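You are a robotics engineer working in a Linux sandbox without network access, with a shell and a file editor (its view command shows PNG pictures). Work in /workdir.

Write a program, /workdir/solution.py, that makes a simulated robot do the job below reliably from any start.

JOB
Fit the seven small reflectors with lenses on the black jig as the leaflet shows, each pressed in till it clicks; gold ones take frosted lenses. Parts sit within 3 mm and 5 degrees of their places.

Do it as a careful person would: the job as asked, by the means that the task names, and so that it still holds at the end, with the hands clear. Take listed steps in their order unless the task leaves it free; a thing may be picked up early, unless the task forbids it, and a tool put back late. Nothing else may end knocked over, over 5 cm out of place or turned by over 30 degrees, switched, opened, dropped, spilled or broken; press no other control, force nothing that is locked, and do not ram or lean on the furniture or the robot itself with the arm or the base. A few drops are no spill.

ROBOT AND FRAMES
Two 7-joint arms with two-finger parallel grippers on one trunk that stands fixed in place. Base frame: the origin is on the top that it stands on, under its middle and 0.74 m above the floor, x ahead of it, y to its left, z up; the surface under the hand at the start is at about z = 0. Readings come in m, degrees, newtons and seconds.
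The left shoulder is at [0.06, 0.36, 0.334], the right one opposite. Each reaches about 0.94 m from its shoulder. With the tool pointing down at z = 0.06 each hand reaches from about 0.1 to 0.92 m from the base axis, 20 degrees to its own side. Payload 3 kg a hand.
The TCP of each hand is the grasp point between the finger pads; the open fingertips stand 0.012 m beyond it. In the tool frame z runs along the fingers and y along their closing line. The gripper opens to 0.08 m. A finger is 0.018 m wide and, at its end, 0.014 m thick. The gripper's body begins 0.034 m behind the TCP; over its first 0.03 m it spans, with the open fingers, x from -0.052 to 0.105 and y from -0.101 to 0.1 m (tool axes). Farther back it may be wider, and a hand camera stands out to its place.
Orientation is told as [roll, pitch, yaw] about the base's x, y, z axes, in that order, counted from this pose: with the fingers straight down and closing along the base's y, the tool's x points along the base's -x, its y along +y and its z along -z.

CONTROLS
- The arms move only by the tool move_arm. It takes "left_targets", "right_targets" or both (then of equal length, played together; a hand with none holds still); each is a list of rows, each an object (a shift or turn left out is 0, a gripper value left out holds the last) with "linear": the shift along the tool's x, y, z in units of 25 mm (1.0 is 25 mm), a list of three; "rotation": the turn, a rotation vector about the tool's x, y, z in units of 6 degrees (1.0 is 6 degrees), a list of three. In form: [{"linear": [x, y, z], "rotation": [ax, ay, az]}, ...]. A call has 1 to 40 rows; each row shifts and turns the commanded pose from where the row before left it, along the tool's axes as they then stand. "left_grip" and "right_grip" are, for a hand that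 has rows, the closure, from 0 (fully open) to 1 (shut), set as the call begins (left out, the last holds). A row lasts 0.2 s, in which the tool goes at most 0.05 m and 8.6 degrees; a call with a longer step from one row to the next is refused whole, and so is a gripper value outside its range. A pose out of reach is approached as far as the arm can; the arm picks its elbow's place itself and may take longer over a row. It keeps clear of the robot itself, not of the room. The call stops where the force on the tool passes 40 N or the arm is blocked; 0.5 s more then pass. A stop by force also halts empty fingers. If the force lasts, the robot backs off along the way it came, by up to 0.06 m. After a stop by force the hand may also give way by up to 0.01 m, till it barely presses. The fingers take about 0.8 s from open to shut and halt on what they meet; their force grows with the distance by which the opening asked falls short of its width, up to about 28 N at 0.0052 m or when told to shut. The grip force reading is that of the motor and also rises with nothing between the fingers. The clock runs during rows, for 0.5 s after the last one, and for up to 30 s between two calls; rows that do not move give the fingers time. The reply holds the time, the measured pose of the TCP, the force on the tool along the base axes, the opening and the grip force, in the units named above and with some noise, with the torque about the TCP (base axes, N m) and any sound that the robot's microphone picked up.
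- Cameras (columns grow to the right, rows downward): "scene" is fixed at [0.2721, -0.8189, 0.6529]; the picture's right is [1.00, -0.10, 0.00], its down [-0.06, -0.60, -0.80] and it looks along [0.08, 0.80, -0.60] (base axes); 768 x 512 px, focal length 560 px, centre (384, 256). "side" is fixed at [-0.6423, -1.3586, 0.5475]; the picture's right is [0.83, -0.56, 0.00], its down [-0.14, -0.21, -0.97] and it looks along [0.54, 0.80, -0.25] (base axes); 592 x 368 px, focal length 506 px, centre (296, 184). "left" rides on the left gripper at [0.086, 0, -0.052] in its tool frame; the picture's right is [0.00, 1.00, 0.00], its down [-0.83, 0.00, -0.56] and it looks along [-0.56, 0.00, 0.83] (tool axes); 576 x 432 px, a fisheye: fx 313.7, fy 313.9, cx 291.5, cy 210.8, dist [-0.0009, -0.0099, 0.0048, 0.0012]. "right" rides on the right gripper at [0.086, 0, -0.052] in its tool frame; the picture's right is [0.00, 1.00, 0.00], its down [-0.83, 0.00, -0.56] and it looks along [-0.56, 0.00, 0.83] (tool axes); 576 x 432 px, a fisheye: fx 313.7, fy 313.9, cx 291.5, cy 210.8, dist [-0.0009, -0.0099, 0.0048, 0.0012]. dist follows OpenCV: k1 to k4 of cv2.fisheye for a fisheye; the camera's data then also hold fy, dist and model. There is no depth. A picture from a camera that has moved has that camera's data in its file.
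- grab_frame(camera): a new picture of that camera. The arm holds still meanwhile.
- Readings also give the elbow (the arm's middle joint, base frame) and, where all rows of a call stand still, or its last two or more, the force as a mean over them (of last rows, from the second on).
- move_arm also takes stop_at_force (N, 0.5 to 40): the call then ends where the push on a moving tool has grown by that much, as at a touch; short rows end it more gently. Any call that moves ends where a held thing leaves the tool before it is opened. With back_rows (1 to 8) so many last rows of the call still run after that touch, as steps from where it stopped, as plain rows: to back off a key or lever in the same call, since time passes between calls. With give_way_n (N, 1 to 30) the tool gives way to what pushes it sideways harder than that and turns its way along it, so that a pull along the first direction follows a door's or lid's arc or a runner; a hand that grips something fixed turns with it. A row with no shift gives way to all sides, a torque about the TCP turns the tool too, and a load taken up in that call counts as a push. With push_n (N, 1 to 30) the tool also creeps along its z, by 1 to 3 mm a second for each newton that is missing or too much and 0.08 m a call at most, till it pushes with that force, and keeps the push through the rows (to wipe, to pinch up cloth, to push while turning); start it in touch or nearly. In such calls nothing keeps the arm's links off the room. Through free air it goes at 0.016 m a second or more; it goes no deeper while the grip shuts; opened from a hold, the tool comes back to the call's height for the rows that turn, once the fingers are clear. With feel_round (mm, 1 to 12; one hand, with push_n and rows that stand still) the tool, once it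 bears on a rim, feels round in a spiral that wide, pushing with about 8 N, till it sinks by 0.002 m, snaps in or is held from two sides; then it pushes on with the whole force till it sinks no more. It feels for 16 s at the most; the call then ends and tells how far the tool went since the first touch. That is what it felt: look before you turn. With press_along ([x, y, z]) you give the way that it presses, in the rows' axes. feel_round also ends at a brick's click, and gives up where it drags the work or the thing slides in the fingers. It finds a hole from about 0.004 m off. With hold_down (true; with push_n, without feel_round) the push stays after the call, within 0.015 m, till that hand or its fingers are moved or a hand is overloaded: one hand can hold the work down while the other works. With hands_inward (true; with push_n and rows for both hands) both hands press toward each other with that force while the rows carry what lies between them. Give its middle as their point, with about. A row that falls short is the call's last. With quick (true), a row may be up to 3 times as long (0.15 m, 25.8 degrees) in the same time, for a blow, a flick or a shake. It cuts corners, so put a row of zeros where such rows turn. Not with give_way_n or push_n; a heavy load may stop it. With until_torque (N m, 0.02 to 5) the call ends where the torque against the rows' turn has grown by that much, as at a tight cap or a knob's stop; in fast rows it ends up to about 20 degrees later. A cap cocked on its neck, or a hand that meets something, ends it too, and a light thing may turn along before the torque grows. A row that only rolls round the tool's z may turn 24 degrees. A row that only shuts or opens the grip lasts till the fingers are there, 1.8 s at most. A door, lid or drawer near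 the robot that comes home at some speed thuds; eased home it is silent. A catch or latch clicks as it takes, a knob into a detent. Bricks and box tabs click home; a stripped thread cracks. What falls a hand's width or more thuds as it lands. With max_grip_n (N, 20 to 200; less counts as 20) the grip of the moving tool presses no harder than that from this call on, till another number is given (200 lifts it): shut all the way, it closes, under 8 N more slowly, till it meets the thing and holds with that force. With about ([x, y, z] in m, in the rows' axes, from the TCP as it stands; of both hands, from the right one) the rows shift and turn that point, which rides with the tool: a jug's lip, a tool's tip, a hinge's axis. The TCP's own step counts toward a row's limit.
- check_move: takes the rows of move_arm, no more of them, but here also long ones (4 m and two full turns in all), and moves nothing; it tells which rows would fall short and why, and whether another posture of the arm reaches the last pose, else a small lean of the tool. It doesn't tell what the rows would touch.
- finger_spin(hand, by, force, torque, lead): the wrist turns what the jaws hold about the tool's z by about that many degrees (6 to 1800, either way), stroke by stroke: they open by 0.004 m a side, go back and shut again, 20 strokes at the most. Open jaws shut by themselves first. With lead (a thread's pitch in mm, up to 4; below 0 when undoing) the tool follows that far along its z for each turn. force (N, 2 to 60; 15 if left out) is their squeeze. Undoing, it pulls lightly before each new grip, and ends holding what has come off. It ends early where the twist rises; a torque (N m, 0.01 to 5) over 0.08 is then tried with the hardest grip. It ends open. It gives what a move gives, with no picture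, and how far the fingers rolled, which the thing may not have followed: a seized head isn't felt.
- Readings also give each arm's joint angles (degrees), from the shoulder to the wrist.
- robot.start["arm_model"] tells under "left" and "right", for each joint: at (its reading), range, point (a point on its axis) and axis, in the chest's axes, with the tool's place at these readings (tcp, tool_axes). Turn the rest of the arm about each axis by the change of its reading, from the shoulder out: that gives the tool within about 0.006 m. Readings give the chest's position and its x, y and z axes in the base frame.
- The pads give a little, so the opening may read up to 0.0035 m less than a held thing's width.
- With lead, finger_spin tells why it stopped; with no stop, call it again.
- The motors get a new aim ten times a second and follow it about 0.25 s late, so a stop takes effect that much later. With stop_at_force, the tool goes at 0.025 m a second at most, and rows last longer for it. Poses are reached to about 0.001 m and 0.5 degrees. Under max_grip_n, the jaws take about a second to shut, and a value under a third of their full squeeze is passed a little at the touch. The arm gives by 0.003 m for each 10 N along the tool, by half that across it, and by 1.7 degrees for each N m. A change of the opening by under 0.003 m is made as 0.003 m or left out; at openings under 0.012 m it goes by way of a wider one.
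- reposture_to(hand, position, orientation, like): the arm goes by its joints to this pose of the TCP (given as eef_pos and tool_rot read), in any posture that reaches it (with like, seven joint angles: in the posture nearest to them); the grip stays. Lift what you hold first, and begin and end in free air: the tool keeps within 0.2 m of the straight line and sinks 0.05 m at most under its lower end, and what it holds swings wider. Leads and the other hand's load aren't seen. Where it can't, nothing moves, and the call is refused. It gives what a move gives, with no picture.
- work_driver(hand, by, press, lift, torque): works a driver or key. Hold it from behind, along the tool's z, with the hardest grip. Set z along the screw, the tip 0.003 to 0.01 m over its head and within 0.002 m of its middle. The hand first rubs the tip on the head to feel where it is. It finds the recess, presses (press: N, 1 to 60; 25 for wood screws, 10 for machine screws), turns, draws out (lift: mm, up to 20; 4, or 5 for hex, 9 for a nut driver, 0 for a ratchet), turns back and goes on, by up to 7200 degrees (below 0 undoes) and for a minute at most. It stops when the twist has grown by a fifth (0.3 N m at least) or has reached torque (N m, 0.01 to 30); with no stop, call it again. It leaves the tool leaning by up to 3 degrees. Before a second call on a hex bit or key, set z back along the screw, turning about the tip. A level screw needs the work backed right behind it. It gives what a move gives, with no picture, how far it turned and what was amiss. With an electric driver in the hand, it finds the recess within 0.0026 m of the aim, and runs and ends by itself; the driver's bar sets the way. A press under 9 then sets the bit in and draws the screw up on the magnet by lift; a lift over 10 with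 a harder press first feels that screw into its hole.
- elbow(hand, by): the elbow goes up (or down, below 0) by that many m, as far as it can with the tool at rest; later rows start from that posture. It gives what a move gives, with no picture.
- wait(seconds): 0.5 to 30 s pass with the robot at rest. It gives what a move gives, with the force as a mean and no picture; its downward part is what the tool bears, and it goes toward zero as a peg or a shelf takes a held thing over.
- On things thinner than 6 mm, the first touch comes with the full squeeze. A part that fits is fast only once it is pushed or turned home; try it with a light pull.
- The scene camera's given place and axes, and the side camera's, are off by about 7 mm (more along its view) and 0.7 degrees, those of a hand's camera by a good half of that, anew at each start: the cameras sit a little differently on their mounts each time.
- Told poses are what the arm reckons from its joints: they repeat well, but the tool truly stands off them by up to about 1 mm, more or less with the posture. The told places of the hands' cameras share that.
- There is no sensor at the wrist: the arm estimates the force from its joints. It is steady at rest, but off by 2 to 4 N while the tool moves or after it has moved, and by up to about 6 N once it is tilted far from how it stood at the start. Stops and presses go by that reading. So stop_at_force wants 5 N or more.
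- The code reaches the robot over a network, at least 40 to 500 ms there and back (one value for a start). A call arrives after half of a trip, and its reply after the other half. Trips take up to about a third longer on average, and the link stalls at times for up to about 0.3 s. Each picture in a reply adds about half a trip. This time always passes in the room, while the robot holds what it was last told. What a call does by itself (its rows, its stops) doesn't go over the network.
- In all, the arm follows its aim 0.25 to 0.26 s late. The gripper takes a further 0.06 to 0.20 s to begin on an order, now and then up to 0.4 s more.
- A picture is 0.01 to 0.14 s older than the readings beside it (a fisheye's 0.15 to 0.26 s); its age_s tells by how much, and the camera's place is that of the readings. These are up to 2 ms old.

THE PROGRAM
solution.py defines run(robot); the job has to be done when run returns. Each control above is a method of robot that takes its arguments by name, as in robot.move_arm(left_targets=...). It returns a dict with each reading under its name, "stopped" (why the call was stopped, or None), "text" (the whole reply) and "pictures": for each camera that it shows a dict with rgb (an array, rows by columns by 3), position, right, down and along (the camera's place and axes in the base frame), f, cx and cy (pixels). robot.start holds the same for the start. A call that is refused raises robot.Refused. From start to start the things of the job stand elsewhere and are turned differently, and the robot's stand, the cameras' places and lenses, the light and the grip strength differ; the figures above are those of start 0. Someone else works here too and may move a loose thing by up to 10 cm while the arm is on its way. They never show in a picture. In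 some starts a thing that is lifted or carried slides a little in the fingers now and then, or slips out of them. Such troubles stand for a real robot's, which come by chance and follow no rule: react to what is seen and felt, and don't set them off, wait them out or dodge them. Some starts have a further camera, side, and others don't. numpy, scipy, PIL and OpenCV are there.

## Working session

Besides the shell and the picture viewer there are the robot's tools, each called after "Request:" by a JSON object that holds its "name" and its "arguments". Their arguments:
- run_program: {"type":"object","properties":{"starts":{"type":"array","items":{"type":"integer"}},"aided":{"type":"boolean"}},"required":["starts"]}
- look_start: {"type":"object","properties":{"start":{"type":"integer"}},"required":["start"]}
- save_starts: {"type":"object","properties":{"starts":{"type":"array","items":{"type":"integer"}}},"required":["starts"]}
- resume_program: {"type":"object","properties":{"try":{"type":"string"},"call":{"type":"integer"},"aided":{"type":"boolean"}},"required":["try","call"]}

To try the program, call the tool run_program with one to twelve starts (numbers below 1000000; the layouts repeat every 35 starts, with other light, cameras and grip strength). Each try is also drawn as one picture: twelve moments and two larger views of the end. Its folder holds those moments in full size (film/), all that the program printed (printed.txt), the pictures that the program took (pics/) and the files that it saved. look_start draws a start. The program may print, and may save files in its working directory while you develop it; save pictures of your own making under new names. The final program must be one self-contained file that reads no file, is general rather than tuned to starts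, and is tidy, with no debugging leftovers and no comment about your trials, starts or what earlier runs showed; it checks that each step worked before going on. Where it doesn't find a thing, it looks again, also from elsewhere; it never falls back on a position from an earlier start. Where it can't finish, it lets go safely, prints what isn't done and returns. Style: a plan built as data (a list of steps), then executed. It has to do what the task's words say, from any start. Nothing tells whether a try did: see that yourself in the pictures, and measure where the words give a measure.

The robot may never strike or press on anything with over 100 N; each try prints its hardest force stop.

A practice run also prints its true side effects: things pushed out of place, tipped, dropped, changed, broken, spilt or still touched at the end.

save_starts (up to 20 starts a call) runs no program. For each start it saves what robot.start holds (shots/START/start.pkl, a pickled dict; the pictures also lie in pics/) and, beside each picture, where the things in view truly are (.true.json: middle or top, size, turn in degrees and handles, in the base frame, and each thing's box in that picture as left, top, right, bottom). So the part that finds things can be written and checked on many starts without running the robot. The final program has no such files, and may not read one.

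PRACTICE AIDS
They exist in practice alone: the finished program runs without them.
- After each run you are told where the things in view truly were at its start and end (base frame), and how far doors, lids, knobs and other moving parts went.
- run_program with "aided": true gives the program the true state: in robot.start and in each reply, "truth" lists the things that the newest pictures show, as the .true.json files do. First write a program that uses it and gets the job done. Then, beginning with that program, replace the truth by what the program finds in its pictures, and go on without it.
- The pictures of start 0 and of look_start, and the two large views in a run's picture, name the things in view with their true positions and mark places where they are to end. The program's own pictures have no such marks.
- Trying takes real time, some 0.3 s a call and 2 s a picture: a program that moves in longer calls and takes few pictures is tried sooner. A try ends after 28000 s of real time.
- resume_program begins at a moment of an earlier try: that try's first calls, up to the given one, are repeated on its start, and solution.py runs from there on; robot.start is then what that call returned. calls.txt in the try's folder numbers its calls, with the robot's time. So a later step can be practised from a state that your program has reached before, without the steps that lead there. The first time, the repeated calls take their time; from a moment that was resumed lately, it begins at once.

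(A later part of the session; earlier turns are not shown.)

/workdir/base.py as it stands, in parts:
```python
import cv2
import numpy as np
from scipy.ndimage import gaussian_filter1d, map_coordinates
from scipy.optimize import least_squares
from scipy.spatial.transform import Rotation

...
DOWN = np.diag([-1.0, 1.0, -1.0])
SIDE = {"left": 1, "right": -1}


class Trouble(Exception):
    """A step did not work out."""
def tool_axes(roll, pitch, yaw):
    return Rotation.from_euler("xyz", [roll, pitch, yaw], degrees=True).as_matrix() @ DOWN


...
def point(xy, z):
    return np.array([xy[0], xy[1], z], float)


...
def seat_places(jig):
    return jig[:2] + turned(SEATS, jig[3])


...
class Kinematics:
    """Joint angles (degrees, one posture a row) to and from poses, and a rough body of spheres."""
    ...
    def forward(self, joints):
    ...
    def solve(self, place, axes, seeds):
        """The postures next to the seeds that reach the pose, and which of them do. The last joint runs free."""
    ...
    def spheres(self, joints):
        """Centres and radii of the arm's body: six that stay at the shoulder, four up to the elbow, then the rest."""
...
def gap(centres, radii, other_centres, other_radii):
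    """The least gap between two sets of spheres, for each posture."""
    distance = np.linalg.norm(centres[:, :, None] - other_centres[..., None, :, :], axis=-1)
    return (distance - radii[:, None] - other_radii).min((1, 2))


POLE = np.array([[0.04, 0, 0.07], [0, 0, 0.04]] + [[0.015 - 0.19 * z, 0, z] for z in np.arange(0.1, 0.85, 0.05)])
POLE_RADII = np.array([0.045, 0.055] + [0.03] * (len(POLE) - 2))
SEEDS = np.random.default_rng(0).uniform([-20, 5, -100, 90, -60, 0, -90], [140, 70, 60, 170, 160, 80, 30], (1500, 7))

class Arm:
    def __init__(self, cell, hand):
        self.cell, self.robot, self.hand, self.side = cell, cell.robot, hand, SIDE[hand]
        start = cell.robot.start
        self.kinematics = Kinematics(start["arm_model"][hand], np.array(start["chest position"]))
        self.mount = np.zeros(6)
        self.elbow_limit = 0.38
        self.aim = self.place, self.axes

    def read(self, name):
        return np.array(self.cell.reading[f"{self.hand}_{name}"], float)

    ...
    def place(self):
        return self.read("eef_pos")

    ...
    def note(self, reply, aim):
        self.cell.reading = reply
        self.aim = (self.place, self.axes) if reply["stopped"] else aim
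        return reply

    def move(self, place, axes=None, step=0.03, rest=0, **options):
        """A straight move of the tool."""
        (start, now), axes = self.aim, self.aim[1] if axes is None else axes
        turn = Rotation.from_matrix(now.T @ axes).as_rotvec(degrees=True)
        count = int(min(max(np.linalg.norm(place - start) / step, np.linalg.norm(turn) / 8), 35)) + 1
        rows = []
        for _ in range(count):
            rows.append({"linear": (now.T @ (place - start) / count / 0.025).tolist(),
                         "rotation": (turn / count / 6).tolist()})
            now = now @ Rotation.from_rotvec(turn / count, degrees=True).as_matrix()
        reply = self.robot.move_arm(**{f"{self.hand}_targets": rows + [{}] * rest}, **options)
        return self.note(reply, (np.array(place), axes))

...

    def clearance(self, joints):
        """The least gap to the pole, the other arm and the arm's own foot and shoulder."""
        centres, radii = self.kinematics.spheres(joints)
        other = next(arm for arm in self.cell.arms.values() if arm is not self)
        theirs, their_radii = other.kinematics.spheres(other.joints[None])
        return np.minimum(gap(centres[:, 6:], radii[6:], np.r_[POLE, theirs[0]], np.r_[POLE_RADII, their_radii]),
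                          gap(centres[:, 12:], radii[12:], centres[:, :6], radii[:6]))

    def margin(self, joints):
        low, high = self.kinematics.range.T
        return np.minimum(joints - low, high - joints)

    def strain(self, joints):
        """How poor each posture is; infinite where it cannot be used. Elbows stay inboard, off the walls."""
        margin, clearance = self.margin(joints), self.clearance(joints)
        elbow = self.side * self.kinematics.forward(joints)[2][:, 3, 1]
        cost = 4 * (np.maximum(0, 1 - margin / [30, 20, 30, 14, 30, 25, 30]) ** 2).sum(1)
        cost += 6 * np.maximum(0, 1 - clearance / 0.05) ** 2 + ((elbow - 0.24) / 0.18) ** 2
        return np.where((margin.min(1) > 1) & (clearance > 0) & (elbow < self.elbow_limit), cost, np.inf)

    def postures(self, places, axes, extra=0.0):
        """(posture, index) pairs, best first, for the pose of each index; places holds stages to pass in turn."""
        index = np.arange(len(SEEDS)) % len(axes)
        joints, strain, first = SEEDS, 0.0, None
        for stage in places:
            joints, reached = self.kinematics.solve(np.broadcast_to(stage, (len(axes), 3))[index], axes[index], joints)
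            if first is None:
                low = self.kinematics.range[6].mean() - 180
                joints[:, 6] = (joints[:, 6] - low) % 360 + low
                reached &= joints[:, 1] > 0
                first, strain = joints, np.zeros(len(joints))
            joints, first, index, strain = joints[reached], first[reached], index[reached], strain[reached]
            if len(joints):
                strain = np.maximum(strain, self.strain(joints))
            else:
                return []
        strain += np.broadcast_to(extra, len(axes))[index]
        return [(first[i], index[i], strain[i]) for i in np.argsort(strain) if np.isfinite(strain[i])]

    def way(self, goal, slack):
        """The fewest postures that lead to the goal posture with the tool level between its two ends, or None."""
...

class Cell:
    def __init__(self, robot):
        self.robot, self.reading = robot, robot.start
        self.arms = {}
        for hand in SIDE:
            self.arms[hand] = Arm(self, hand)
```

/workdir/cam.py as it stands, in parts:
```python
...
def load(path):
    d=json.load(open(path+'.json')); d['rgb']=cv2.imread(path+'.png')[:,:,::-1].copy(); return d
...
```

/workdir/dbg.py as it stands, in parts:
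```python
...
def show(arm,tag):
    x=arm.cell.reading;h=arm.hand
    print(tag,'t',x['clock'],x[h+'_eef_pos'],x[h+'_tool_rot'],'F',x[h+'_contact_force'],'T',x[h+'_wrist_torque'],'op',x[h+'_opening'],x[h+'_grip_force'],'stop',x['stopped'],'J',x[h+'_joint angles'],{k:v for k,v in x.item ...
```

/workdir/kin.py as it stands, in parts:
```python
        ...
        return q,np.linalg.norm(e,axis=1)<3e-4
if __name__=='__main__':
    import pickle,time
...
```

```bash
cd /workdir && python3 - <<'EOF'
s=open('base.py').read()
a=s.index('    def clearance(self');b=s.index('class Cell')
s=s[:a]+'''    def clearance(self, joints):
        """The least gap to the pole, the other arm and the arm's own foot and shoulder."""
        centres, radii = self.kinematics.spheres(joints)
        other = next(arm for arm in self.cell.arms.values() if arm is not self)
        theirs, their_radii = other.kinematics.spheres(other.joints[None])
        return np.minimum(gap(centres[:, 6:], radii[6:], np.r_[POLE, theirs[0]], np.r_[POLE_RADII, their_radii]),
                          gap(centres[:, 12:], radii[12:], centres[:, :6], radii[:6]))

    def leaflet_gap(self, joints):
        """The least gap to the strip behind the jig in which the leaflet leans."""
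        centres, radii = self.kinematics.spheres(joints)
        x, y, z = np.moveaxis(centres - point(self.jig, 0), -1, 0)
        return (np.max([0.81 * (0.155 - x) + 0.59 * z, abs(y) - 0.33, z - 0.27], 0) - radii).min(1)

    def margin(self, joints):
        low, high = self.kinematics.range.T
        return np.minimum(joints - low, high - joints)

    def elbow(self, joints):
        return self.side * self.kinematics.forward(joints)[2][:, 3, 1]

    def strain(self, joints):
        """How poor each posture is; infinite where it cannot be used. Elbows stay inboard, off the walls."""
        margin, clearance, elbow = self.margin(joints), self.clearance(joints), self.elbow(joints)
        cost = 4 * (np.maximum(0, 1 - margin / [30, 20, 30, 14, 30, 25, 30]) ** 2).sum(1)
        cost += 6 * np.maximum(0, 1 - clearance / 0.05) ** 2 + ((elbow - 0.24) / 0.18) ** 2
        cost += 6 * np.maximum(0, 1 - self.leaflet_gap(joints) / 0.04) ** 2
        return np.where((margin.min(1) > 1) & (clearance > 0) & (elbow < self.elbow_limit), cost, np.inf)

    def postures(self, stages, axes, extra=0.0):
        """(posture, index, strain), best first, for the tool axes of each index; the stages are places passed in turn."""
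        index = np.arange(len(SEEDS)) % len(axes)
        joints, first, strain = SEEDS, None, np.broadcast_to(extra, len(axes))[index]
        for stage in stages:
            joints, reached = self.kinematics.solve(np.broadcast_to(stage, (len(axes), 3))[index], axes[index], joints)
            if first is None:
                low = self.kinematics.range[6].mean() - 180
                joints[:, 6] = (joints[:, 6] - low) % 360 + low
                reached &= joints[:, 1] > 0
                first = joints
            strain = strain + np.where(reached, self.strain(joints), np.inf) / len(stages)
            joints, first, index, strain = (part[np.isfinite(strain)] for part in (joints, first, index, strain))
            if not len(joints):
                return []
        return [(first[i], index[i], strain[i]) for i in np.argsort(strain)]

    def track(self, goal, curved, lag):
        """Postures, places and axes from here to the goal posture, along a line or an arc round the shoulder."""
        shares = np.linspace(0, 1, 25)[:, None]
        blend = self.joints + shares ** [lag, 1, lag, 1, 1, 1, 1] * (goal - self.joints)
        tcp, tools, points, _ = self.kinematics.forward(blend)
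        angles = Rotation.from_matrix(tools @ DOWN).as_euler("xyz", degrees=True)
        places = np.linspace(tcp[0], tcp[-1], 25)
        if curved:
            spoke = np.exp(np.linspace(*np.log((tcp[[0, -1]] - points[0, 0]) @ [1, 1j, 0]), 25))
            places[:, :2] = points[0, 0, :2] + np.c_[spoke.real, spoke.imag]
        axes = np.array([tool_axes(*row) for row in leaning(angles)])
        path, reached = self.kinematics.solve(places, axes, blend)
        path[-1] = goal
        return path, reached, places, axes

    def way(self, goal, slack):
        """The fewest legs, each a turn of the joints, that keep the tool within slack of such a track; or None."""
        ends = np.array([self.joints, goal])
        least = min(0, self.clearance(ends)[0]), min(0.01, *self.leaflet_gap(ends)) - 0.003
        limit = max(self.elbow_limit, self.elbow(ends)[0]) + 0.005
        for curved, lag in itertools.product((False, True), (1, 2, 0.5)):
            path, reached, places, axes = self.track(goal, curved, lag)

            def fine(i, j):
                leg = np.linspace(path[i], path[j], 2 * (j - i) + 1)
                stray = self.kinematics.forward(leg)[0] - np.linspace(places[i], places[j], len(leg))
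                return (reached[j] and abs(stray[:, :2]).max() < 5 * slack and -slack < stray[:, 2].min()
                        and stray[:, 2].max() < 3 * slack and abs(leg[1] - leg[0]).max() < 15
                        and self.margin(leg[1:]).min() > 0.5 and self.elbow(leg).max() < limit
                        and self.clearance(leg).min() >= least[0] and self.leaflet_gap(leg).min() >= least[1])
            stops = [0]
            while stops[-1] is not None and stops[-1] < 24:
                stops.append(next((j for j in range(24, stops[-1], -1) if fine(stops[-1], j)), None))
            if stops[-1]:
                return [path[j] for j in stops[1:]]
        return None

    def swing(self, joints, place=None, axes=None):
        """Go by the joints to a posture."""
        if place is None:
            (place,), (axes,), _, _ = self.kinematics.forward(np.array([joints], float))
        angles = Rotation.from_matrix(axes @ DOWN).as_euler("xyz", degrees=True)
        reply = self.robot.reposture_to(hand=self.hand, position=place.tolist(), orientation=angles.tolist(),
                                        like=np.asarray(joints, float).tolist())
        if self.note(reply, (place, axes))["stopped"]:
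            raise Trouble(reply["stopped"])

    def travel(self, stages, axes, extra=0.0, slack=0.005):
        """Go in the best posture to the first stage with one of the axes given; returns their index."""
        options = self.postures(stages, axes, extra)
        options.sort(key=lambda option: option[2] + np.linalg.norm(option[0] - self.joints) / 150)
        tried = []
        for joints, index, _ in options:
            if len(tried) >= 25 or any(abs(joints - other).max() < 20 for other in tried):
                continue
            tried.append(joints)
            way = self.way(joints, slack)
            if way is None:
                continue
            try:
                for posture in way[:-1]:
                    self.swing(posture)
                self.swing(joints, np.broadcast_to(stages[0], (len(axes), 3))[index].copy(), axes[index])
                return index
            except self.robot.Refused:
                continue
        raise Trouble(f"the {self.hand} arm finds no way to {np.round(stages[0], 3)}")


'''+s[b:]
s=s.replace("import cv2\n","import itertools\n\nimport cv2\n",1)
s=s.replace("        self.elbow_limit = 0.38\n","        self.elbow_limit = 0.38\n        self.jig = None\n")
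s=s.replace("        axes = np.array([tool_axes(*row) for row in leaning(angles)])\n","        angles[:, :2] = np.linspace(angles[0, :2], angles[-1, :2], 25)\n        axes = Rotation.from_euler(\"xyz\", angles, degrees=True).as_matrix() @ DOWN\n")
s=s.replace('SIDE = {"left": 1, "right": -1}\n','SIDE = {"left": 1, "right": -1}\nUPRIGHT = [130, 2, -130, 112, 0, 68, 0]\nPARKED = [150, 35, -150, 120, 15, 95, 0]\n')
open('base.py','w').write(s)
EOF
cat > mock.py <<'EOF'
from base import *
import pickle,json,time,sys
np.set_printoptions(linewidth=200,suppress=True,precision=3)
LAY=pickle.load(open('layouts.pkl','rb'))
class Mock:
    class Refused(Exception): pass
    def __init__(s,n):
        s.start=pickle.load(open(f'shots/{n}/start.pkl','rb'));s.n=0
        s.k={h:Kinematics(s.start['arm_model'][h],np.array(s.start['chest position'])) for h in SIDE}
        s.j={h:np.array(s.start[h+'_joint angles'],float) for h in SIDE}
    def reply(s):
        r={'stopped':None}
        for h in SIDE:
            p,R,_,_=s.k[h].forward(s.j[h][None]);r[h+'_eef_pos']=p[0];r[h+'_tool_rot']=Rotation.from_matrix(R[0]@DOWN).as_euler('xyz',degrees=True);r[h+'_joint angles']=s.j[h]
        return r
    def reposture_to(s,hand,position,orientation,like):
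        s.n+=1;s.j[hand]=s.k[hand].solve(np.array(position),tool_axes(*orientation)[None],[like])[0][0];return s.reply()
    def move_arm(s,**kw):
        for h in SIDE:
            for row in kw.get(h+'_targets',[]):
                p,R,_,_=s.k[h].forward(s.j[h][None]);p=p[0]+R[0]@np.array(row.get('linear',[0,0,0]))*.025;R=R[0]@Rotation.from_rotvec(np.array(row.get('rotation',[0,0,0]))*6,degrees=True).as_matrix()
                s.j[h]=s.k[h].solve(p,R[None],[s.j[h]])[0][0]
        return s.reply()
def poses(pitches, yaws):
    py=np.array([(p,y) for p in pitches for y in yaws],float)
    return py,np.array([tool_axes(0,*a) for a in py])
if __name__=='__main__':
  for n in map(int,sys.argv[1:]):
    r=Mock(n);c=Cell(r);jig=LAY[n]['jig'];T=LAY[n]['things'];t0=time.time();log=[]
    for a in c.arms.values(): a.jig=jig;a.swing(PARKED)
    for h,key,zh,zg in (('left','lens',0.055,0.0175),('right','refl',0.10,0.044)):
        a=c.arms[h];P=[t for t in T if key in t['name'] and 'small' in t['name']]
        a.elbow_limit=0.6 if h=='right' else max(0.38,np.mean([t['centre'][1] for t in P])+0.1)
        def tr(tag,*x,**k):
            n0=r.n
            try: i=a.travel(*x,**k);log.append(f'{r.n-n0}');return i
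            except Trouble as e: log.append(f'[FAIL {tag} {e}]')
        tr('survey',[np.array([0.42,0.30*a.side,0.30])],poses([25],[-15,0,15])[1],slack=0.02)
        for d,p,y in (((0.03,0,0.13),20,0),((0,0,0.12),0,-75),((0,0,0.12),0,75),((0.02,0,0.06),0,0)):
            tr('cal',[point(jig,0)+d],poses([p],[y-10,y,y+10])[1],slack=0.01)
        a.move(point(a.place,zh));log.append('|')
        P.sort(key=lambda t:'frosted' not in t['name'] and 'gold' not in t['name'])
        for t,s in zip(P,seat_places(jig)):
            py,ax=poses([0,10,20],np.arange(-180,180,15))
            i=tr('pick',[point(t['centre'],zh),point(t['centre'],zg)],ax,py[:,0]/20)
            if i is None: continue
            log[-1]+=f'({py[i,0]:.0f})'
            tr('place',[point(s,zh),point(s,zg+0.008)],poses([py[i,0]],np.arange(-180,180,90 if h=='left' else 30))[1])
        a.move(point(a.place,0.15));w=a.way(np.array(PARKED,float),0.03);log.append('park %s\n  '%(w and len(w)));a.swing(PARKED)
    print(n,round(time.time()-t0),' '.join(log),flush=True)
EOF
export OMP_NUM_THREADS=1; (python3 mock.py $(seq 0 2 34) > m0.txt &) ; timeout 560 python3 mock.py $(seq 1 2 34) > m1.txt; cat m0.txt m1.txt
```

```text
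0 14 1 1 1 1 1 | 2(10) 2 1(0) 2 1(0) 2 3(10) 2 2(10) 2 3(0) 3 1(10) 2 park None
   1 1 1 1 1 | 3(20) 2 3(20) 2 3(20) 2 2(0) 2 4(20) 2 3(0) 2 2(0) 2 park None
  
2 18 1 2 1 2 2 | 2(10) 2 1(0) 2 1(0) 1 3(10) 2 2(10) 2 3(0) [FAIL place the left arm finds no way to [ 0.275 -0.023  0.055]] 1(0) [FAIL place the left arm finds no way to [ 0.275 -0.103  0.055]] park None
   1 1 1 1 1 | 3(20) 3 2(20) 2 3(20) 2 1(10) 2 4(10) 3 2(0) 2 3(10) 2 park 1
  
4 20 1 1 1 1 2 | 2(0) 2 1(0) 2 1(0) 2 3(10) 2 2(10) 2 3(0) 2 1(0) 2 park None
   1 2 4 1 1 | 2(10) 2 3(20) 2 4(10) [FAIL place the right arm finds no way to [0.341 0.104 0.1  ]] [FAIL pick the right arm finds no way to [ 0.275 -0.05   0.1  ]] 1(10) [FAIL place the right arm finds no way to [0.411 0.144 0.1  ]] 2(20) 3 3(10) [FAIL place the right arm finds no way to [0.271 0.144 0.1  ]] park None
  
6 16 1 1 1 1 1 | 2(0) 2 1(0) 2 2(0) 2 2(10) 2 2(10) 2 3(0) [FAIL place the left arm finds no way to [0.291 0.015 0.055]] 1(0) [FAIL place the left arm finds no way to [ 0.291 -0.065  0.055]] park None
   1 1 1 1 1 | 2(20) 2 2(10) 2 2(20) 2 1(0) 1 3(20) 3 1(0) 2 2(0) 2 park None
  
8 12 1 1 1 1 1 | 2(0) 2 1(0) 2 1(0) 2 3(10) 2 2(0) 2 2(10) 2 1(0) 2 park None
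   1 1 1 1 1 | 3(20) 3 2(20) 2 3(20) 3 2(0) 2 5(20) 2 3(0) 2 2(10) 2 park 1
  
10 16 1 1 1 1 1 | 2(0) 2 1(0) 2 1(0) 2 3(20) 2 2(10) 2 4(0) 2 1(0) [FAIL place the left arm finds no way to [0.288 0.038 0.055]] park None
   1 2 2 2 1 | 3(20) 3 4(10) 4 3(20) 2 1(0) 2 7(20) 4 2(0) 2 3(20) 2 park 2
  
12 13 1 1 2 1 2 | 2(0) 2 2(0) 2 1(0) 2 3(10) 2 2(0) 2 2(10) 2 1(0) 2 park None
   1 2 4 1 1 | 2(0) 2 3(10) 2 3(20) 2 2(0) 2 4(10) 3 1(0) 2 5(10) 2 park 2
  
14 15 1 1 1 1 1 | 2(10) 2 1(0) 2 1(0) 2 2(10) 2 2(10) 2 3(0) 4 2(10) 2 park None
   1 1 1 1 1 | 3(20) 3 2(20) 2 3(20) 3 2(0) 2 5(20) 2 3(0) 2 2(10) 2 park None
  
16 27 1 1 1 1 1 | 2(10) 2 1(0) 2 2(0) 2 3(10) 2 2(10) 3 4(0) [FAIL place the left arm finds no way to [0.296 0.02  0.055]] 1(10) 2 park None
   1 1 1 1 1 | 3(20) 3 3(10) [FAIL place the right arm finds no way to [ 0.366 -0.02   0.1  ]] 3(0) [FAIL place the right arm finds no way to [ 0.366 -0.1    0.1  ]] 1(10) [FAIL place the right arm finds no way to [0.436 0.02  0.1  ]] 1(0) [FAIL place the right arm finds no way to [ 0.436 -0.06   0.1  ]] 1(10) [FAIL place the right arm finds no way to [0.296 0.02  0.1  ]] 1(10) 4 park None
  
18 15 1 1 1 1 1 | 2(0) 1 1(0) 2 1(0) 2 2(10) 2 2(10) 2 4(0) [FAIL place the left arm finds no way to [0.285 0.071 0.055]] 1(0) [FAIL place the left arm finds no way to [ 0.285 -0.009  0.055]] park None
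   1 1 1 2 1 | 2(0) 2 2(0) 2 2(0) 2 1(0) 1 2(20) 2 1(0) 2 2(0) 2 park None
  
20 24 1 1 1 1 1 | 2(10) 2 1(0) 2 1(0) 2 3(10) 2 2(10) 2 3(0) [FAIL place the left arm finds no way to [0.276 0.025 0.055]] 1(0) [FAIL place the left arm finds no way to [ 0.276 -0.055  0.055]] park None
   1 1 1 1 1 | 3(20) 3 3(10) 3 3(20) 4 2(10) [FAIL place the right arm finds no way to [0.416 0.025 0.1  ]] 1(10) [FAIL place the right arm finds no way to [ 0.416 -0.055  0.1  ]] 2(10) 4 2(10) 2 park 1
  
22 22 1 1 1 1 1 | 2(10) 2 2(0) 2 1(0) 2 2(10) 2 3(0) [FAIL place the left arm finds no way to [ 0.37  -0.005  0.055]] 1(0) 3 2(10) 2 park None
   1 1 1 2 1 | 3(20) 3 3(10) [FAIL place the right arm finds no way to [0.3   0.035 0.1  ]] 3(0) [FAIL place the right arm finds no way to [ 0.3   -0.045  0.1  ]] 1(10) [FAIL place the right arm finds no way to [0.37  0.075 0.1  ]] [FAIL pick the right arm finds no way to [ 0.208 -0.292  0.1  ]] 1(10) 4 4(20) 2 park 2
  
24 17 1 1 1 2 1 | 2(10) 2 1(0) 2 1(0) 2 2(10) 2 2(10) 2 4(0) [FAIL place the left arm finds no way to [0.276 0.01  0.055]] 1(0) [FAIL place the left arm finds no way to [ 0.276 -0.07   0.055]] park None
   1 1 1 1 1 | 3(20) 3 2(20) 2 3(20) 2 1(0) 1 4(20) 3 3(0) 2 2(10) 2 park None
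  
26 18 1 1 1 1 1 | 2(0) 2 1(0) 2 1(0) 2 2(10) 2 2(10) 2 4(0) [FAIL place the left arm finds no way to [0.286 0.02  0.055]] 1(0) [FAIL place the left arm finds no way to [ 0.286 -0.06   0.055]] park None
   1 1 1 1 1 | 3(20) 3 3(20) 3 4(10) 3 2(10) 3 4(10) 3 3(0) 2 2(20) 2 park 2
  
28 19 1 1 1 1 1 | 2(0) 2 1(0) 2 1(0) 2 2(10) 2 2(0) 2 2(10) 2 1(10) 2 park None
   1 1 1 1 1 | 3(20) 3 2(20) 2 2(20) 2 2(10) 2 4(10) [FAIL place the right arm finds no way to [ 0.431 -0.062  0.1  ]] 2(10) [FAIL place the right arm finds no way to [0.291 0.018 0.1  ]] 1(10) 3 park None
  
1 12 1 1 2 1 2 | 2(0) 2 1(0) 2 1(0) 2 2(20) 2 2(20) 2 3(0) 2 1(0) 2 park None
   1 2 4 1 1 | 2(0) 2 1(20) 1 5(10) 2 1(0) 2 3(10) 3 2(10) 2 6(20) 3 park 2
  
3 22 1 1 1 1 1 | 2(10) 2 1(0) 2 1(0) 2 2(10) 2 2(10) 2 3(0) 3 2(10) 2 park None
   1 2 1 2 1 | 4(20) 4 3(10) [FAIL place the right arm finds no way to [0.362 0.045 0.1  ]] 3(0) [FAIL place the right arm finds no way to [ 0.362 -0.035  0.1  ]] 1(10) [FAIL place the right arm finds no way to [0.432 0.085 0.1  ]] [FAIL pick the right arm finds no way to [ 0.209 -0.297  0.1  ]] 1(10) [FAIL place the right arm finds no way to [0.292 0.085 0.1  ]] 1(10) 3 park None
  
5 13 1 2 1 2 2 | 2(10) 2 1(0) 1 1(0) 1 2(0) 2 2(10) 2 3(10) 3 2(10) 2 park 2
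   1 1 1 1 1 | 2(20) 2 2(10) 2 2(20) 2 2(0) 2 3(20) 3 1(0) 2 2(0) 2 park None
  
7 18 1 1 1 1 1 | 2(0) 2 1(0) 2 1(0) 2 3(10) 2 2(10) 2 4(0) 2 1(0) [FAIL place the left arm finds no way to [0.302 0.045 0.055]] park None
   1 2 2 2 1 | 3(20) 2 3(10) 4 4(20) 2 1(0) 2 [FAIL pick the right arm finds no way to [ 0.172 -0.192  0.1  ]] 8(0) 3 3(20) 2 park 2
  
9 23 1 1 1 1 1 | 2(0) 2 1(0) 2 1(0) 2 2(10) 2 2(10) 2 4(0) [FAIL place the left arm finds no way to [0.273 0.071 0.055]] 1(0) [FAIL place the left arm finds no way to [ 0.273 -0.009  0.055]] park None
   1 1 1 2 1 | 3(20) 3 2(20) 2 3(10) [FAIL place the right arm finds no way to [ 0.343 -0.049  0.1  ]] 1(20) 2 4(10) [FAIL place the right arm finds no way to [ 0.413 -0.009  0.1  ]] [FAIL pick the right arm finds no way to [ 0.418 -0.281  0.1  ]] 1(10) 4 park None
  
11 16 1 1 2 1 2 | 2(0) 2 2(0) 2 2(0) 2 3(10) 2 2(0) 2 2(10) 2 1(0) 2 park None
   1 2 4 2 1 | 1(20) 2 2(20) 1 4(10) [FAIL place the right arm finds no way to [0.347 0.09  0.1  ]] [FAIL pick the right arm finds no way to [ 0.295 -0.057  0.1  ]] 1(10) 4 1(0) 1 5(0) 2 park 2
  
13 11 1 1 2 1 2 | 2(0) 2 1(0) 2 1(0) 2 3(20) 2 2(10) 2 4(0) 2 1(0) 2 park None
   1 2 4 1 1 | 2(0) 2 2(0) 2 5(10) 4 1(0) 1 2(10) 2 3(0) 1 3(20) 2 park None
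  
15 17 1 1 1 1 1 | 2(0) 2 2(0) 2 2(10) 2 3(10) 2 3(0) [FAIL place the left arm finds no way to [0.438 0.044 0.055]] 1(0) 2 1(0) 3 park None
   1 2 2 2 1 | 3(10) 3 3(0) 2 2(20) 2 1(0) 2 4(20) 3 2(0) 2 2(0) 2 park 2
  
17 17 1 1 1 1 1 | 2(0) 2 1(0) 2 1(0) 2 2(10) 2 2(10) 2 4(0) [FAIL place the left arm finds no way to [0.289 0.024 0.055]] 1(0) [FAIL place the left arm finds no way to [ 0.289 -0.056  0.055]] park None
   1 1 1 1 1 | 3(20) 3 2(20) 2 3(20) 2 1(0) 1 4(20) 2 3(0) 2 2(10) 2 park 1
  
19 12 1 1 1 1 2 | 2(0) 1 1(0) 2 1(0) 2 3(0) 2 2(0) 2 2(20) 2 4(0) 2 park None
   1 2 4 2 1 | 2(0) 2 2(0) 2 6(10) 4 1(0) 2 2(10) 2 2(10) 1 3(20) 2 park 4
  
21 20 1 1 2 1 2 | 2(0) 2 1(0) 2 2(10) 2 3(20) 2 2(20) 2 3(0) 2 1(0) 2 park None
   1 2 4 1 1 | 2(0) 2 2(20) 1 3(10) [FAIL place the right arm finds no way to [0.357 0.109 0.1  ]] [FAIL pick the right arm finds no way to [ 0.344 -0.086  0.1  ]] 1(10) [FAIL place the right arm finds no way to [0.427 0.149 0.1  ]] 2(20) 3 2(10) 4 park 2
  
23 19 1 2 1 2 2 | 2(10) 2 1(0) 2 1(0) 2 3(10) 2 2(10) 2 3(0) [FAIL place the left arm finds no way to [ 0.227 -0.038  0.055]] 1(0) [FAIL place the left arm finds no way to [ 0.227 -0.118  0.055]] park None
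   1 1 2 1 1 | 6(20) 2 4(0) [FAIL place the right arm finds no way to [ 0.297 -0.078  0.1  ]] 1(0) 2 1(10) 3 [FAIL pick the right arm finds no way to [ 0.195 -0.341  0.1  ]] 3(10) 2 3(20) 2 park None
  
25 22 1 1 1 1 1 | 2(0) 2 1(0) 2 1(0) 2 2(10) 2 2(10) 2 3(0) [FAIL place the left arm finds no way to [0.299 0.012 0.055]] 1(0) [FAIL place the left arm finds no way to [ 0.299 -0.068  0.055]] park None
   1 1 1 1 1 | 3(20) 3 3(10) [FAIL place the right arm finds no way to [ 0.369 -0.028  0.1  ]] 3(0) [FAIL place the right arm finds no way to [ 0.369 -0.108  0.1  ]] 1(20) 3 3(10) 4 2(0) 2 3(20) 2 park 2
  
27 21 1 1 1 1 1 | 2(10) 2 2(0) 2 2(0) 2 2(10) 2 2(10) 2 3(0) 3 2(10) 2 park None
   1 1 1 1 1 | 3(20) 3 3(20) 3 4(10) 3 4(10) 2 4(10) [FAIL place the right arm finds no way to [ 0.433 -0.031  0.1  ]] 1(10) [FAIL place the right arm finds no way to [0.293 0.049 0.1  ]] 2(10) [FAIL place the right arm finds no way to [ 0.293 -0.031  0.1  ]] park None
  
29 17 1 1 1 1 1 | 2(0) 2 1(0) 2 1(0) 2 2(10) 2 2(10) 2 4(0) [FAIL place the left arm finds no way to [0.288 0.019 0.055]] 1(0) [FAIL place the left arm finds no way to [ 0.288 -0.061  0.055]] park None
   1 1 1 1 1 | 3(20) 3 2(20) 2 3(20) 3 2(0) 2 5(20) 2 3(0) 2 2(10) 2 park 1
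  
31 12 1 1 1 1 1 | 2(0) 2 1(0) 2 1(0) 2 3(20) 2 1(0) 2 2(10) 2 2(0) 1 park 2
   1 1 1 1 1 | 3(20) 3 2(20) 2 3(20) 3 2(0) 2 5(20) 2 3(0) 2 2(0) 2 park None
  
33 11 1 1 1 1 2 | 2(0) 2 1(0) 2 2(0) 2 4(20) 2 2(20) 2 3(0) 2 1(0) 2 park None
   1 2 4 1 1 | 1(0) 2 2(0) 2 3(20) 2 2(0) 2 2(0) 2 3(0) 2 3(20) 2 park None
  
```

```bash
cd /workdir && python3 - <<'EOF'
s=open('base.py').read()
a=s.index('    def track(self');b=s.index('    def swing')
s=s[:a]+'''    def waypoints(self, ends, count, slack):
        """Postures scattered between the first of the ends and the others, the tool leaning as it does there."""
        def angles(joints):
            return Rotation.from_matrix(self.kinematics.forward(joints)[1] @ DOWN).as_euler("xyz", degrees=True)

        def between(values):
            return values[0] + share * (values[towards] - values[0])
        towards, share = RANDOM.integers(1, len(ends), count), RANDOM.random((count, 1))
        seeds = between(ends) + RANDOM.normal(0, 20, (count, 7))
        places = between(self.kinematics.forward(ends)[0]) + RANDOM.normal([0, 0, slack], [0.04, 0.04, slack / 2], (count, 3))
        axes = Rotation.from_euler("xyz", np.c_[between(angles(ends))[:, :2], angles(seeds)[:, 2]], degrees=True)
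        joints, reached = self.kinematics.solve(places, axes.as_matrix() @ DOWN, seeds)
        return joints[reached]

    def route(self, goals, costs, slack, count):
        """(index of a goal posture, the postures on the way to it): the tool stays level and clear of everything."""
        ends = np.r_[[self.joints], goals]
        tcp, tools, _, _ = self.kinematics.forward(ends)
        low, high = np.r_[tcp[:, 2:], tools[:, 2, :2]].T if False else (None, None)
        state = np.c_[tcp[:, 2], tools[:, 2, :2]]
        low, high = state.min(0) - [slack, 0.1, 0.1], state.max(0) + [5 * slack, 0.1, 0.1]
        least = min(0, self.clearance(ends)[0]), min(0.01, *self.leaflet_gap(ends)) - 0.003
        limit = max(self.elbow_limit, self.elbow(ends)[0] + 0.005)

        def level(joints):
            tcp, tools, points, _ = self.kinematics.forward(joints)
            state = np.c_[tcp[:, 2], tools[:, 2, :2]]
            return ((low < state) & (state < high)).all(1) & (self.side * points[:, 3, 1] < limit)

        def free(joints):
            return level(joints) & (self.clearance(joints) >= least[0]) & (self.leaflet_gap(joints) >= least[1])
        nodes = self.waypoints(ends, count, slack)
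        nodes = np.r_[ends, nodes[free(nodes) & (self.margin(nodes).min(1) > 1)]]
        lengths = np.triu(distance_matrix(nodes, nodes))
        for share in (0.5, 0.25, 0.75):
            i, j = np.nonzero((lengths > 0) & (lengths < 200))
            kept = level(nodes[i] + share * (nodes[j] - nodes[i]))
            lengths = csr_matrix((lengths[i, j] * kept, (i, j)), lengths.shape).toarray()
        weights = (lengths > 0) * (0.3 + lengths / 150)
        for _ in range(200):
            totals, previous = dijkstra(weights, directed=False, indices=0, return_predecessors=True)
            path = [1 + np.argmin(totals[1:len(ends)] + costs)]
            if np.isinf(totals[path[0]]):
                break
            while path[0]:
                path.insert(0, previous[path[0]])
            blocked = [(i, j) for i, j in zip(path, path[1:]) if not free(np.linspace(nodes[i], nodes[j], 25)[1:]).all()]
            if not blocked:
                return path[-1] - 1, nodes[path[1:-1]]
            for i, j in blocked:
                weights[i, j] = weights[j, i] = 0
        return None, None

'''.replace("        low, high = np.r_[tcp[:, 2:], tools[:, 2, :2]].T if False else (None, None)\n","")+s[b:]
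a=s.index('    def travel(self');b=s.index('class Cell')
s=s[:a]+'''    def travel(self, stages, axes, extra=0.0, slack=0.005):
        """Go in a good posture to the first stage with one of the axes given; returns their index."""
        options = []
        for option in self.postures(stages, axes, extra):
            if len(options) < 30 and all(abs(option[0] - other[0]).max() > 20 for other in options):
                options.append(option)
        for count in (200, 500, 900) if options else ():
            goals, indices, strains = map(np.array, zip(*options))
            best, way = self.route(goals, strains, slack, count)
            if best is None or (count == 200 and strains[best] > strains[0] + 3):
                continue
            try:
                for posture in way:
                    self.swing(posture)
                self.swing(goals[best], np.broadcast_to(stages[0], (len(axes), 3))[indices[best]], axes[indices[best]])
                return indices[best]
            except self.robot.Refused:
                continue
        raise Trouble(f"the {self.hand} arm finds no way to {np.round(stages[0], 3)}")


'''+s[b:]
s=s.replace("import itertools\n\n","")
s=s.replace("from scipy.spatial.transform","from scipy.sparse import csr_matrix\nfrom scipy.sparse.csgraph import dijkstra\nfrom scipy.spatial import distance_matrix\nfrom scipy.spatial.transform")
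s=s.replace("SEEDS = np.random.default_rng(0).uniform","RANDOM = np.random.default_rng(0)\nSEEDS = RANDOM.uniform")
open('base.py','w').write(s)
s=open('mock.py').read()
s=s.replace("w=a.way(np.array(PARKED,float),0.03);log.append('park %s\\n  '%(w and len(w)))","w=a.route(np.array([PARKED],float),[0],0.03,300);log.append('park %s\\n  '%(w[0] is not None and len(w[1])+1))")
open('mock.py','w').write(s)
EOF
export OMP_NUM_THREADS=1; (python3 mock.py $(seq 0 2 34) > m0.txt &) ; timeout 570 python3 mock.py $(seq 1 2 34) > m1.txt; cat m0.txt m1.txt | grep -v '^ *$'
```

```text
0 15 1 1 1 1 1 | 1(10) 1 1(0) 1 1(0) 1 2(0) 2 2(0) 2 2(0) 2 2(0) 3 park False
   1 1 1 1 1 | 2(20) 2 2(20) 2 2(20) 2 1(0) 1 3(0) [FAIL place the right arm finds no way to [ 0.422 -0.045  0.1  ]] 4(0) 2 2(10) 2 park 3
2 15 1 1 1 2 1 | 1(10) 1 1(0) 1 1(0) 1 2(0) 2 1(10) 2 2(0) 2 1(10) 2 park 2
   1 1 2 1 1 | 2(0) [FAIL place the right arm finds no way to [0.345 0.017 0.1  ]] 1(10) 3 2(0) [FAIL place the right arm finds no way to [ 0.345 -0.143  0.1  ]] 1(10) 3 2(10) 2 2(0) 2 2(10) 1 park 1
4 15 1 1 2 1 1 | 1(0) 1 1(0) 1 1(0) 1 2(10) 1 1(10) 2 2(0) 1 1(0) 1 park False
   1 2 2 1 1 | 2(0) 2 2(20) 2 3(0) [FAIL place the right arm finds no way to [0.341 0.104 0.1  ]] [FAIL pick the right arm finds no way to [ 0.275 -0.05   0.1  ]] 1(10) 3 2(0) 2 3(10) 2 park 3
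6 16 1 1 1 1 1 | 1(0) 1 1(0) 1 1(0) 1 2(0) 2 1(10) 2 2(0) 2 1(10) 1 park 3
   1 1 2 1 1 | 2(20) 2 2(10) 2 2(10) 2 1(10) 1 4(0) [FAIL place the right arm finds no way to [ 0.431 -0.065  0.1  ]] [FAIL pick the right arm finds no way to [ 0.427 -0.289  0.1  ]] 3(0) 2 park 1
8 16 1 1 1 1 1 | 1(0) 1 1(0) 1 1(0) 1 1(10) 1 1(0) 1 2(10) 1 1(0) 1 park 3
   1 1 1 1 1 | 2(20) 2 2(20) 2 3(0) [FAIL place the right arm finds no way to [ 0.368 -0.105  0.1  ]] 1(10) 1 2(0) [FAIL place the right arm finds no way to [ 0.438 -0.065  0.1  ]] 4(0) 2 3(10) 2 park 1
10 16 1 1 1 1 1 | 1(0) 1 1(0) 1 1(0) 1 1(20) 1 1(10) 1 2(0) 1 1(10) 1 park 3
   1 1 2 1 1 | 2(10) 4 2(10) 2 3(0) [FAIL place the right arm finds no way to [ 0.358 -0.002  0.1  ]] 2(20) 1 2(0) [FAIL place the right arm finds no way to [0.428 0.038 0.1  ]] 2(10) 2 2(10) 2 park 3
12 15 1 1 2 1 1 | 1(0) 1 1(0) 1 1(0) 1 2(10) 1 1(0) 2 2(0) 1 1(0) 1 park False
   1 2 2 1 1 | 1(20) 1 2(10) 3 2(0) [FAIL place the right arm finds no way to [0.352 0.099 0.1  ]] [FAIL pick the right arm finds no way to [ 0.303 -0.054  0.1  ]] 1(10) 4 2(0) 1 2(10) 2 park 3
14 15 1 1 1 1 1 | 1(20) 1 1(0) 1 1(0) 1 2(0) 2 2(0) 2 2(0) 2 2(0) 2 park 2
   1 1 2 1 1 | 2(20) 2 2(10) 3 2(0) [FAIL place the right arm finds no way to [ 0.342 -0.103  0.1  ]] 2(0) 1 2(0) [FAIL place the right arm finds no way to [ 0.412 -0.063  0.1  ]] 2(0) 2 1(10) 3 park 3
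16 15 1 1 1 1 1 | 2(10) 1 1(0) 1 1(0) 1 2(0) 2 1(10) 2 2(0) 2 1(10) 1 park 3
   1 1 1 1 1 | 2(20) 2 2(10) 2 3(0) [FAIL place the right arm finds no way to [ 0.366 -0.1    0.1  ]] 1(10) 3 2(10) 2 3(0) 2 2(20) 2 park 2
18 14 1 1 1 1 1 | 1(0) 1 1(0) 1 1(0) 1 2(10) 1 1(10) 1 2(0) 2 1(10) 1 park 2
   1 1 2 1 1 | 2(0) 2 1(0) 1 2(0) 2 1(0) 1 2(20) 2 1(0) 1 1(0) 1 park 2
20 13 1 1 1 2 1 | 1(10) 1 1(0) 1 1(0) 1 2(0) 2 1(10) 2 2(0) 2 1(10) 1 park 3
   1 1 1 1 1 | 2(10) 2 1(10) 2 2(0) [FAIL place the right arm finds no way to [ 0.346 -0.095  0.1  ]] 1(10) 4 2(10) 3 2(0) 2 2(20) 2 park 2
22 12 1 1 1 1 1 | 1(10) 1 1(0) 1 1(0) 1 2(0) 2 2(0) 2 2(0) 1 1(0) 2 park False
   1 1 1 1 1 | 2(10) 2 1(10) 3 3(10) 2 1(10) 3 3(10) 2 1(20) 1 2(10) 3 park False
24 14 1 1 1 1 1 | 1(10) 1 1(0) 1 1(0) 1 2(0) 2 2(0) 3 2(0) 2 1(10) 2 park 2
   1 1 2 1 1 | 2(20) 2 1(10) 3 3(0) [FAIL place the right arm finds no way to [ 0.346 -0.11   0.1  ]] 2(20) 1 1(0) [FAIL place the right arm finds no way to [ 0.416 -0.07   0.1  ]] 3(10) 1 2(20) 1 park 2
26 13 1 1 1 2 1 | 1(0) 1 1(0) 1 1(0) 1 2(10) 1 1(10) 2 2(0) 2 2(0) 2 park 3
   1 1 1 1 1 | 2(10) 2 2(10) 2 2(10) 2 1(10) 3 2(10) 2 2(10) 2 2(10) 3 park False
28 15 1 1 1 1 1 | 1(0) 1 1(0) 1 1(0) 1 1(10) 1 1(10) 1 2(0) 2 1(10) 1 park 3
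   1 1 1 1 1 | 3(0) [FAIL place the right arm finds no way to [0.361 0.058 0.1  ]] 1(10) 2 2(10) 2 2(10) 2 2(0) [FAIL place the right arm finds no way to [ 0.431 -0.062  0.1  ]] 4(0) 2 2(0) 2 park 1
30 13 1 1 1 1 1 | 1(0) 1 1(0) 1 1(0) 1 1(10) 1 1(10) 1 2(0) 1 1(10) 1 park 3
   1 1 2 1 1 | 1(20) 2 2(10) 3 2(10) 2 1(10) 1 2(10) 2 2(0) 2 2(10) 2 park False
1 13 1 1 2 1 1 | 1(0) 1 1(0) 1 1(0) 1 2(20) 2 1(20) 1 2(0) 1 1(0) 1 park False
   1 2 3 1 1 | 1(0) 1 1(20) 1 2(10) 3 1(0) 1 2(10) 2 1(10) 1 2(10) 3 park 4
3 14 1 1 1 1 1 | 1(0) 1 1(0) 1 1(0) 1 2(0) 2 1(10) 1 2(0) 1 1(10) 1 park 2
   1 1 1 1 1 | 2(10) 2 2(10) 2 3(0) [FAIL place the right arm finds no way to [ 0.362 -0.035  0.1  ]] 1(10) 3 3(10) 2 1(20) 1 3(20) 2 park 2
5 15 1 1 1 1 1 | 1(10) 1 1(0) 1 1(0) 1 2(0) 2 1(10) 2 2(0) 2 1(10) 2 park 2
   1 1 2 1 1 | 2(20) 2 2(10) 2 3(20) 1 1(0) 2 2(0) [FAIL place the right arm finds no way to [ 0.43  -0.108  0.1  ]] [FAIL pick the right arm finds no way to [ 0.436 -0.349  0.1  ]] 2(0) 1 park 2
7 16 1 1 1 1 1 | 1(0) 1 1(0) 1 1(0) 1 1(0) 1 1(0) 1 2(0) 2 2(0) 3 park False
   1 1 2 1 1 | 2(10) 4 2(10) 2 3(0) [FAIL place the right arm finds no way to [0.372 0.005 0.1  ]] 3(10) 2 2(0) [FAIL place the right arm finds no way to [0.442 0.045 0.1  ]] 1(10) 3 1(10) 2 park 3
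9 15 1 1 1 1 1 | 1(0) 1 1(0) 1 1(0) 1 2(0) 2 1(10) 1 2(0) 2 1(10) 1 park 3
   1 1 2 1 1 | 3(20) 2 2(20) 2 1(10) 3 2(0) 2 3(0) [FAIL place the right arm finds no way to [ 0.413 -0.009  0.1  ]] [FAIL pick the right arm finds no way to [ 0.418 -0.281  0.1  ]] 2(0) 2 park False
11 14 1 1 2 1 1 | 1(0) 1 1(0) 1 1(0) 1 1(10) 2 1(0) 1 2(0) 1 1(10) 1 park False
   1 2 1 1 1 | 1(20) 1 1(20) 1 2(10) 3 1(0) 1 2(10) 3 1(0) 1 2(0) 2 park 3
13 13 1 1 2 1 1 | 1(0) 1 1(0) 1 1(0) 1 2(20) 2 1(20) 1 2(0) 1 1(0) 1 park False
   1 2 1 1 1 | 1(0) 1 1(20) 1 2(10) 2 1(0) 1 2(10) 1 2(0) 1 2(10) 3 park 3
15 13 1 1 1 1 1 | 1(0) 1 1(0) 1 1(10) 1 1(10) 1 2(0) 2 2(0) 1 1(0) 2 park 3
   1 1 2 1 1 | 1(20) 2 3(0) 2 2(10) 2 1(0) 1 1(10) 2 1(0) 1 3(0) 2 park 2
17 15 1 1 1 1 1 | 1(0) 1 1(0) 1 1(0) 1 2(0) 2 1(10) 1 2(0) 2 2(0) 3 park False
   1 1 1 1 1 | 2(20) 2 2(20) 2 3(0) [FAIL place the right arm finds no way to [ 0.359 -0.096  0.1  ]] 3(0) 1 2(0) [FAIL place the right arm finds no way to [ 0.429 -0.056  0.1  ]] 3(0) 2 1(10) 2 park 3
19 13 1 1 2 1 1 | 1(0) 1 1(0) 1 1(0) 1 2(0) 1 1(0) 1 2(0) 1 1(0) 1 park False
   1 2 2 1 1 | 1(0) 1 1(20) 1 2(10) 3 1(0) 1 2(10) 1 1(10) 1 2(10) 3 park 3
21 13 1 1 1 1 1 | 1(0) 1 1(0) 1 1(10) 1 2(20) 2 1(20) 1 3(0) 1 1(0) 1 park False
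   1 2 3 1 1 | 2(0) 1 2(20) 1 2(10) 2 1(0) 1 2(10) 3 2(0) 2 2(10) 2 park 2
23 13 1 1 1 2 1 | 1(10) 1 1(0) 1 1(0) 1 2(0) 2 2(0) 3 2(0) 2 2(0) 3 park 2
   1 1 2 1 1 | 3(0) [FAIL place the right arm finds no way to [0.297 0.002 0.1  ]] 1(0) [FAIL place the right arm finds no way to [ 0.297 -0.078  0.1  ]] 1(0) 1 1(10) 2 [FAIL pick the right arm finds no way to [ 0.195 -0.341  0.1  ]] 2(20) 2 2(20) 1 park 1
25 14 1 1 1 1 1 | 1(0) 1 1(0) 1 1(0) 1 2(0) 3 1(10) 2 2(0) 2 1(10) 2 park 2
   1 1 1 1 1 | 2(0) [FAIL place the right arm finds no way to [0.369 0.052 0.1  ]] 1(10) 3 1(0) [FAIL place the right arm finds no way to [ 0.369 -0.108  0.1  ]] 1(10) 3 2(10) 3 1(20) 1 3(20) 2 park 2
27 15 1 1 1 2 1 | 1(10) 1 1(0) 1 1(0) 1 2(0) 2 1(10) 2 2(0) 2 1(10) 1 park 2
   1 1 2 1 1 | 2(0) [FAIL place the right arm finds no way to [0.363 0.089 0.1  ]] 1(10) 3 2(0) [FAIL place the right arm finds no way to [ 0.363 -0.071  0.1  ]] 1(10) 3 3(10) 3 3(0) 2 1(10) 2 park 3
29 14 1 1 1 2 1 | 1(0) 1 1(0) 1 1(0) 1 2(0) 2 1(10) 2 2(0) 2 1(10) 1 park 2
   1 1 1 1 1 | 2(20) 2 3(10) 3 2(0) [FAIL place the right arm finds no way to [ 0.358 -0.101  0.1  ]] 1(10) 3 2(10) 2 3(0) 2 2(10) 1 park 1
31 15 1 1 1 1 1 | 1(0) 1 1(0) 1 1(0) 1 1(10) 1 1(0) 1 1(10) 1 1(0) 1 park 2
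   1 1 1 1 1 | 2(20) 2 2(10) 3 2(0) [FAIL place the right arm finds no way to [ 0.357 -0.09   0.1  ]] 1(10) 3 3(0) [FAIL place the right arm finds no way to [ 0.427 -0.05   0.1  ]] 3(10) 1 2(10) 2 park 1
33 13 1 1 1 1 1 | 1(0) 1 1(0) 1 1(0) 1 2(20) 2 1(20) 1 3(0) 1 1(0) 1 park False
   1 2 2 1 1 | 1(0) 1 1(20) 1 2(10) 3 1(0) 1 1(20) 1 1(0) 1 2(10) 3 park 3
```

```bash
cd /workdir && cat > t6.py <<'EOF'
from mock import *
n=0
r=Mock(n);c=Cell(r);jig=LAY[n]['jig'];T=LAY[n]['things']
for a in c.arms.values(): a.jig=jig;a.swing(PARKED)
a=c.arms['right'];a.elbow_limit=0.6
p=(0.258,-0.318)
for pitch in (0,10,20):
    py,ax=poses([pitch],np.arange(-180,180,15))
    op=a.postures([point(p,0.1),point(p,0.044)],ax);o=[]
    for x in op:
        if len(o)<8 and all(abs(x[0]-y[0])[:6].max()>20 for y in o):o.append(x)
    for j,i,s in o: print(py[i],j.round(0),round(s,1),a.elbow(j[None]),a.clearance(j[None]))
py,ax=poses([0],np.arange(-180,180,30))
for p in ((0.422,-0.045),(0.33,-0.2),(0.29,-0.25)):
    op=a.postures([point(p,0.1)],ax);o=[];print(p)
    for x in op:
        if len(o)<12 and all(abs(x[0]-y[0])[:6].max()>20 for y in o):o.append(x)
    for j,i,s in o: print(py[i],j.round(0),round(s,1),a.elbow(j[None]),a.clearance(j[None]))
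EOF
python3 t6.py
```

```text
[   0. -180.] [  92.   14.  -93.  164. -140.  -21.  -40.] 2.0 [0.288] [0.038]
[   0. -150.] [-64.   9.  86. 162. 152. -19.  18.] 2.2 [0.373] [0.039]
[  0. -60.] [-69.  18.  97. 166. 130. -24. -44.] 3.0 [0.413] [0.037]
[   0. -180.] [  93.   28.  -98.  170. -116.  -31.  -67.] 4.7 [0.22] [0.021]
[  10. -105.] [ -31.    0.   18.  166. -142.  -16. -125.] 2.7 [0.38] [0.042]
[ 10. -45.] [  15.    8.  -18.  157. -158.  -25. -159.] 3.0 [0.354] [0.063]
[ 10. 120.] [ 109.   25. -102.  168. -130.  -21.   19.] 3.2 [0.221] [0.027]
[ 10. -90.] [-83.  23.  98. 166. 137. -20. -34.] 3.3 [0.465] [0.032]
[10. 60.] [   2.    8.   23.  156.  159.  -26. -194.] 3.5 [0.322] [0.073]
[  10. -120.] [ 139.    3. -156.  171. -131.  -15. -124.] 5.2 [0.374] [0.037]
[ 10. 150.] [ 140.    5. -111.  166.  162.  -12.   77.] 7.0 [0.301] [0.017]
[ 20. 105.] [  52.    9.   -6.  163.  139.  -25. -199.] 2.8 [0.262] [0.038]
[ 20. -75.] [ -37.   11.   18.  160. -147.  -25. -155.] 3.5 [0.421] [0.042]
[ 20. 120.] [  80.    7.  -28.  168.  131.  -20. -200.] 3.7 [0.257] [0.035]
[20.  0.] [131.  47. -99. 173.  61.  65. -32.] 4.9 [0.138] [0.019]
[ 20. -75.] [-85.  44.  90. 164. 128. -31. -50.] 5.7 [0.572] [0.042]
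[ 20. -75.] [  14.   11.  -36.  163. -130.  -30. -175.] 5.9 [0.376] [0.042]
(0.422, -0.045)
[0. 0.] [ 58.  14. -15. 141.   9.  25.  35.] 0.0 [0.24] [0.205]
[  0. -30.] [ 38.  14.   3. 141.  -2.  25.  72.] 0.0 [0.261] [0.234]
[  0. 150.] [  78.   17.  -34.  141.   21.   27. -124.] 0.0 [0.215] [0.17]
[  0. -30.] [ 17.  15.  22. 141. -13.  25.  80.] 0.1 [0.284] [0.221]
[  0. -30.] [ 98.  24. -52. 139.  39.  31.  44.] 0.1 [0.176] [0.115]
[   0. -150.] [  -3.   19.   41.  140.  -27.   28. -149.] 0.2 [0.316] [0.209]
[   0. -180.] [ -24.   31.   60.  138.  -49.   36. -105.] 0.6 [0.375] [0.205]
[0. 0.] [113.  39. -67. 137.  59.  43.   1.] 0.8 [0.123] [0.037]
[   0. -120.] [ -37.   53.   74.  135.  -71.   55. -153.] 1.5 [0.457] [0.202]
(0.33, -0.2)
[0. 0.] [139.  39. -90. 165.  72.  41. -17.] 0.8 [0.169] [0.05]
[ 0. 60.] [144.  19. -99. 168.  52.  24. -65.] 1.6 [0.241] [0.051]
[ 0. 90.] [-85.  16. 102. 168. -48.  22. -27.] 2.5 [0.426] [0.045]
[  0. -30.] [  76.   22.  -55.  143. -141.  -30. -162.] 3.2 [0.218] [0.159]
[  0. 120.] [ 140.   59.  -87.  164.   83.   59. -142.] 3.4 [0.121] [0.018]
[   0. -120.] [ -78.   37.   90.  165.  -71.   39. -162.] 3.4 [0.529] [0.038]
[  0. -90.] [-13.  21.  52. 143. 144. -29. -19.] 3.5 [0.331] [0.16]
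[   0. -180.] [-120.    7.  146.  171.  -15.   15. -139.] 3.6 [0.358] [0.068]
[  0. -60.] [-101.   10.  123.  170.  -29.   17.  110.] 4.7 [0.381] [0.052]
[ 0. 90.] [ 159.   10. -119.  170.   31.   17.  -80.] 4.9 [0.287] [0.051]
[  0. -30.] [  59.   17.  -34.  141. -158.  -27. -143.] 4.9 [0.248] [0.159]
[   0. -180.] [  5.  17.  31. 140. 161. -26.  52.] 5.4 [0.304] [0.186]
(0.29, -0.25)
[   0. -120.] [  87.   19.  -74.  155. -136.  -26.  -87.] 2.1 [0.241] [0.098]
[   0. -180.] [-32.  16.  69. 154. 141. -25.  72.] 2.4 [0.358] [0.1]
[   0. -120.] [  71.   12.  -53.  152. -155.  -23.  -65.] 3.3 [0.274] [0.11]
[  0. -90.] [-16.  11.  48. 152. 158. -22. -37.] 4.1 [0.332] [0.099]
```

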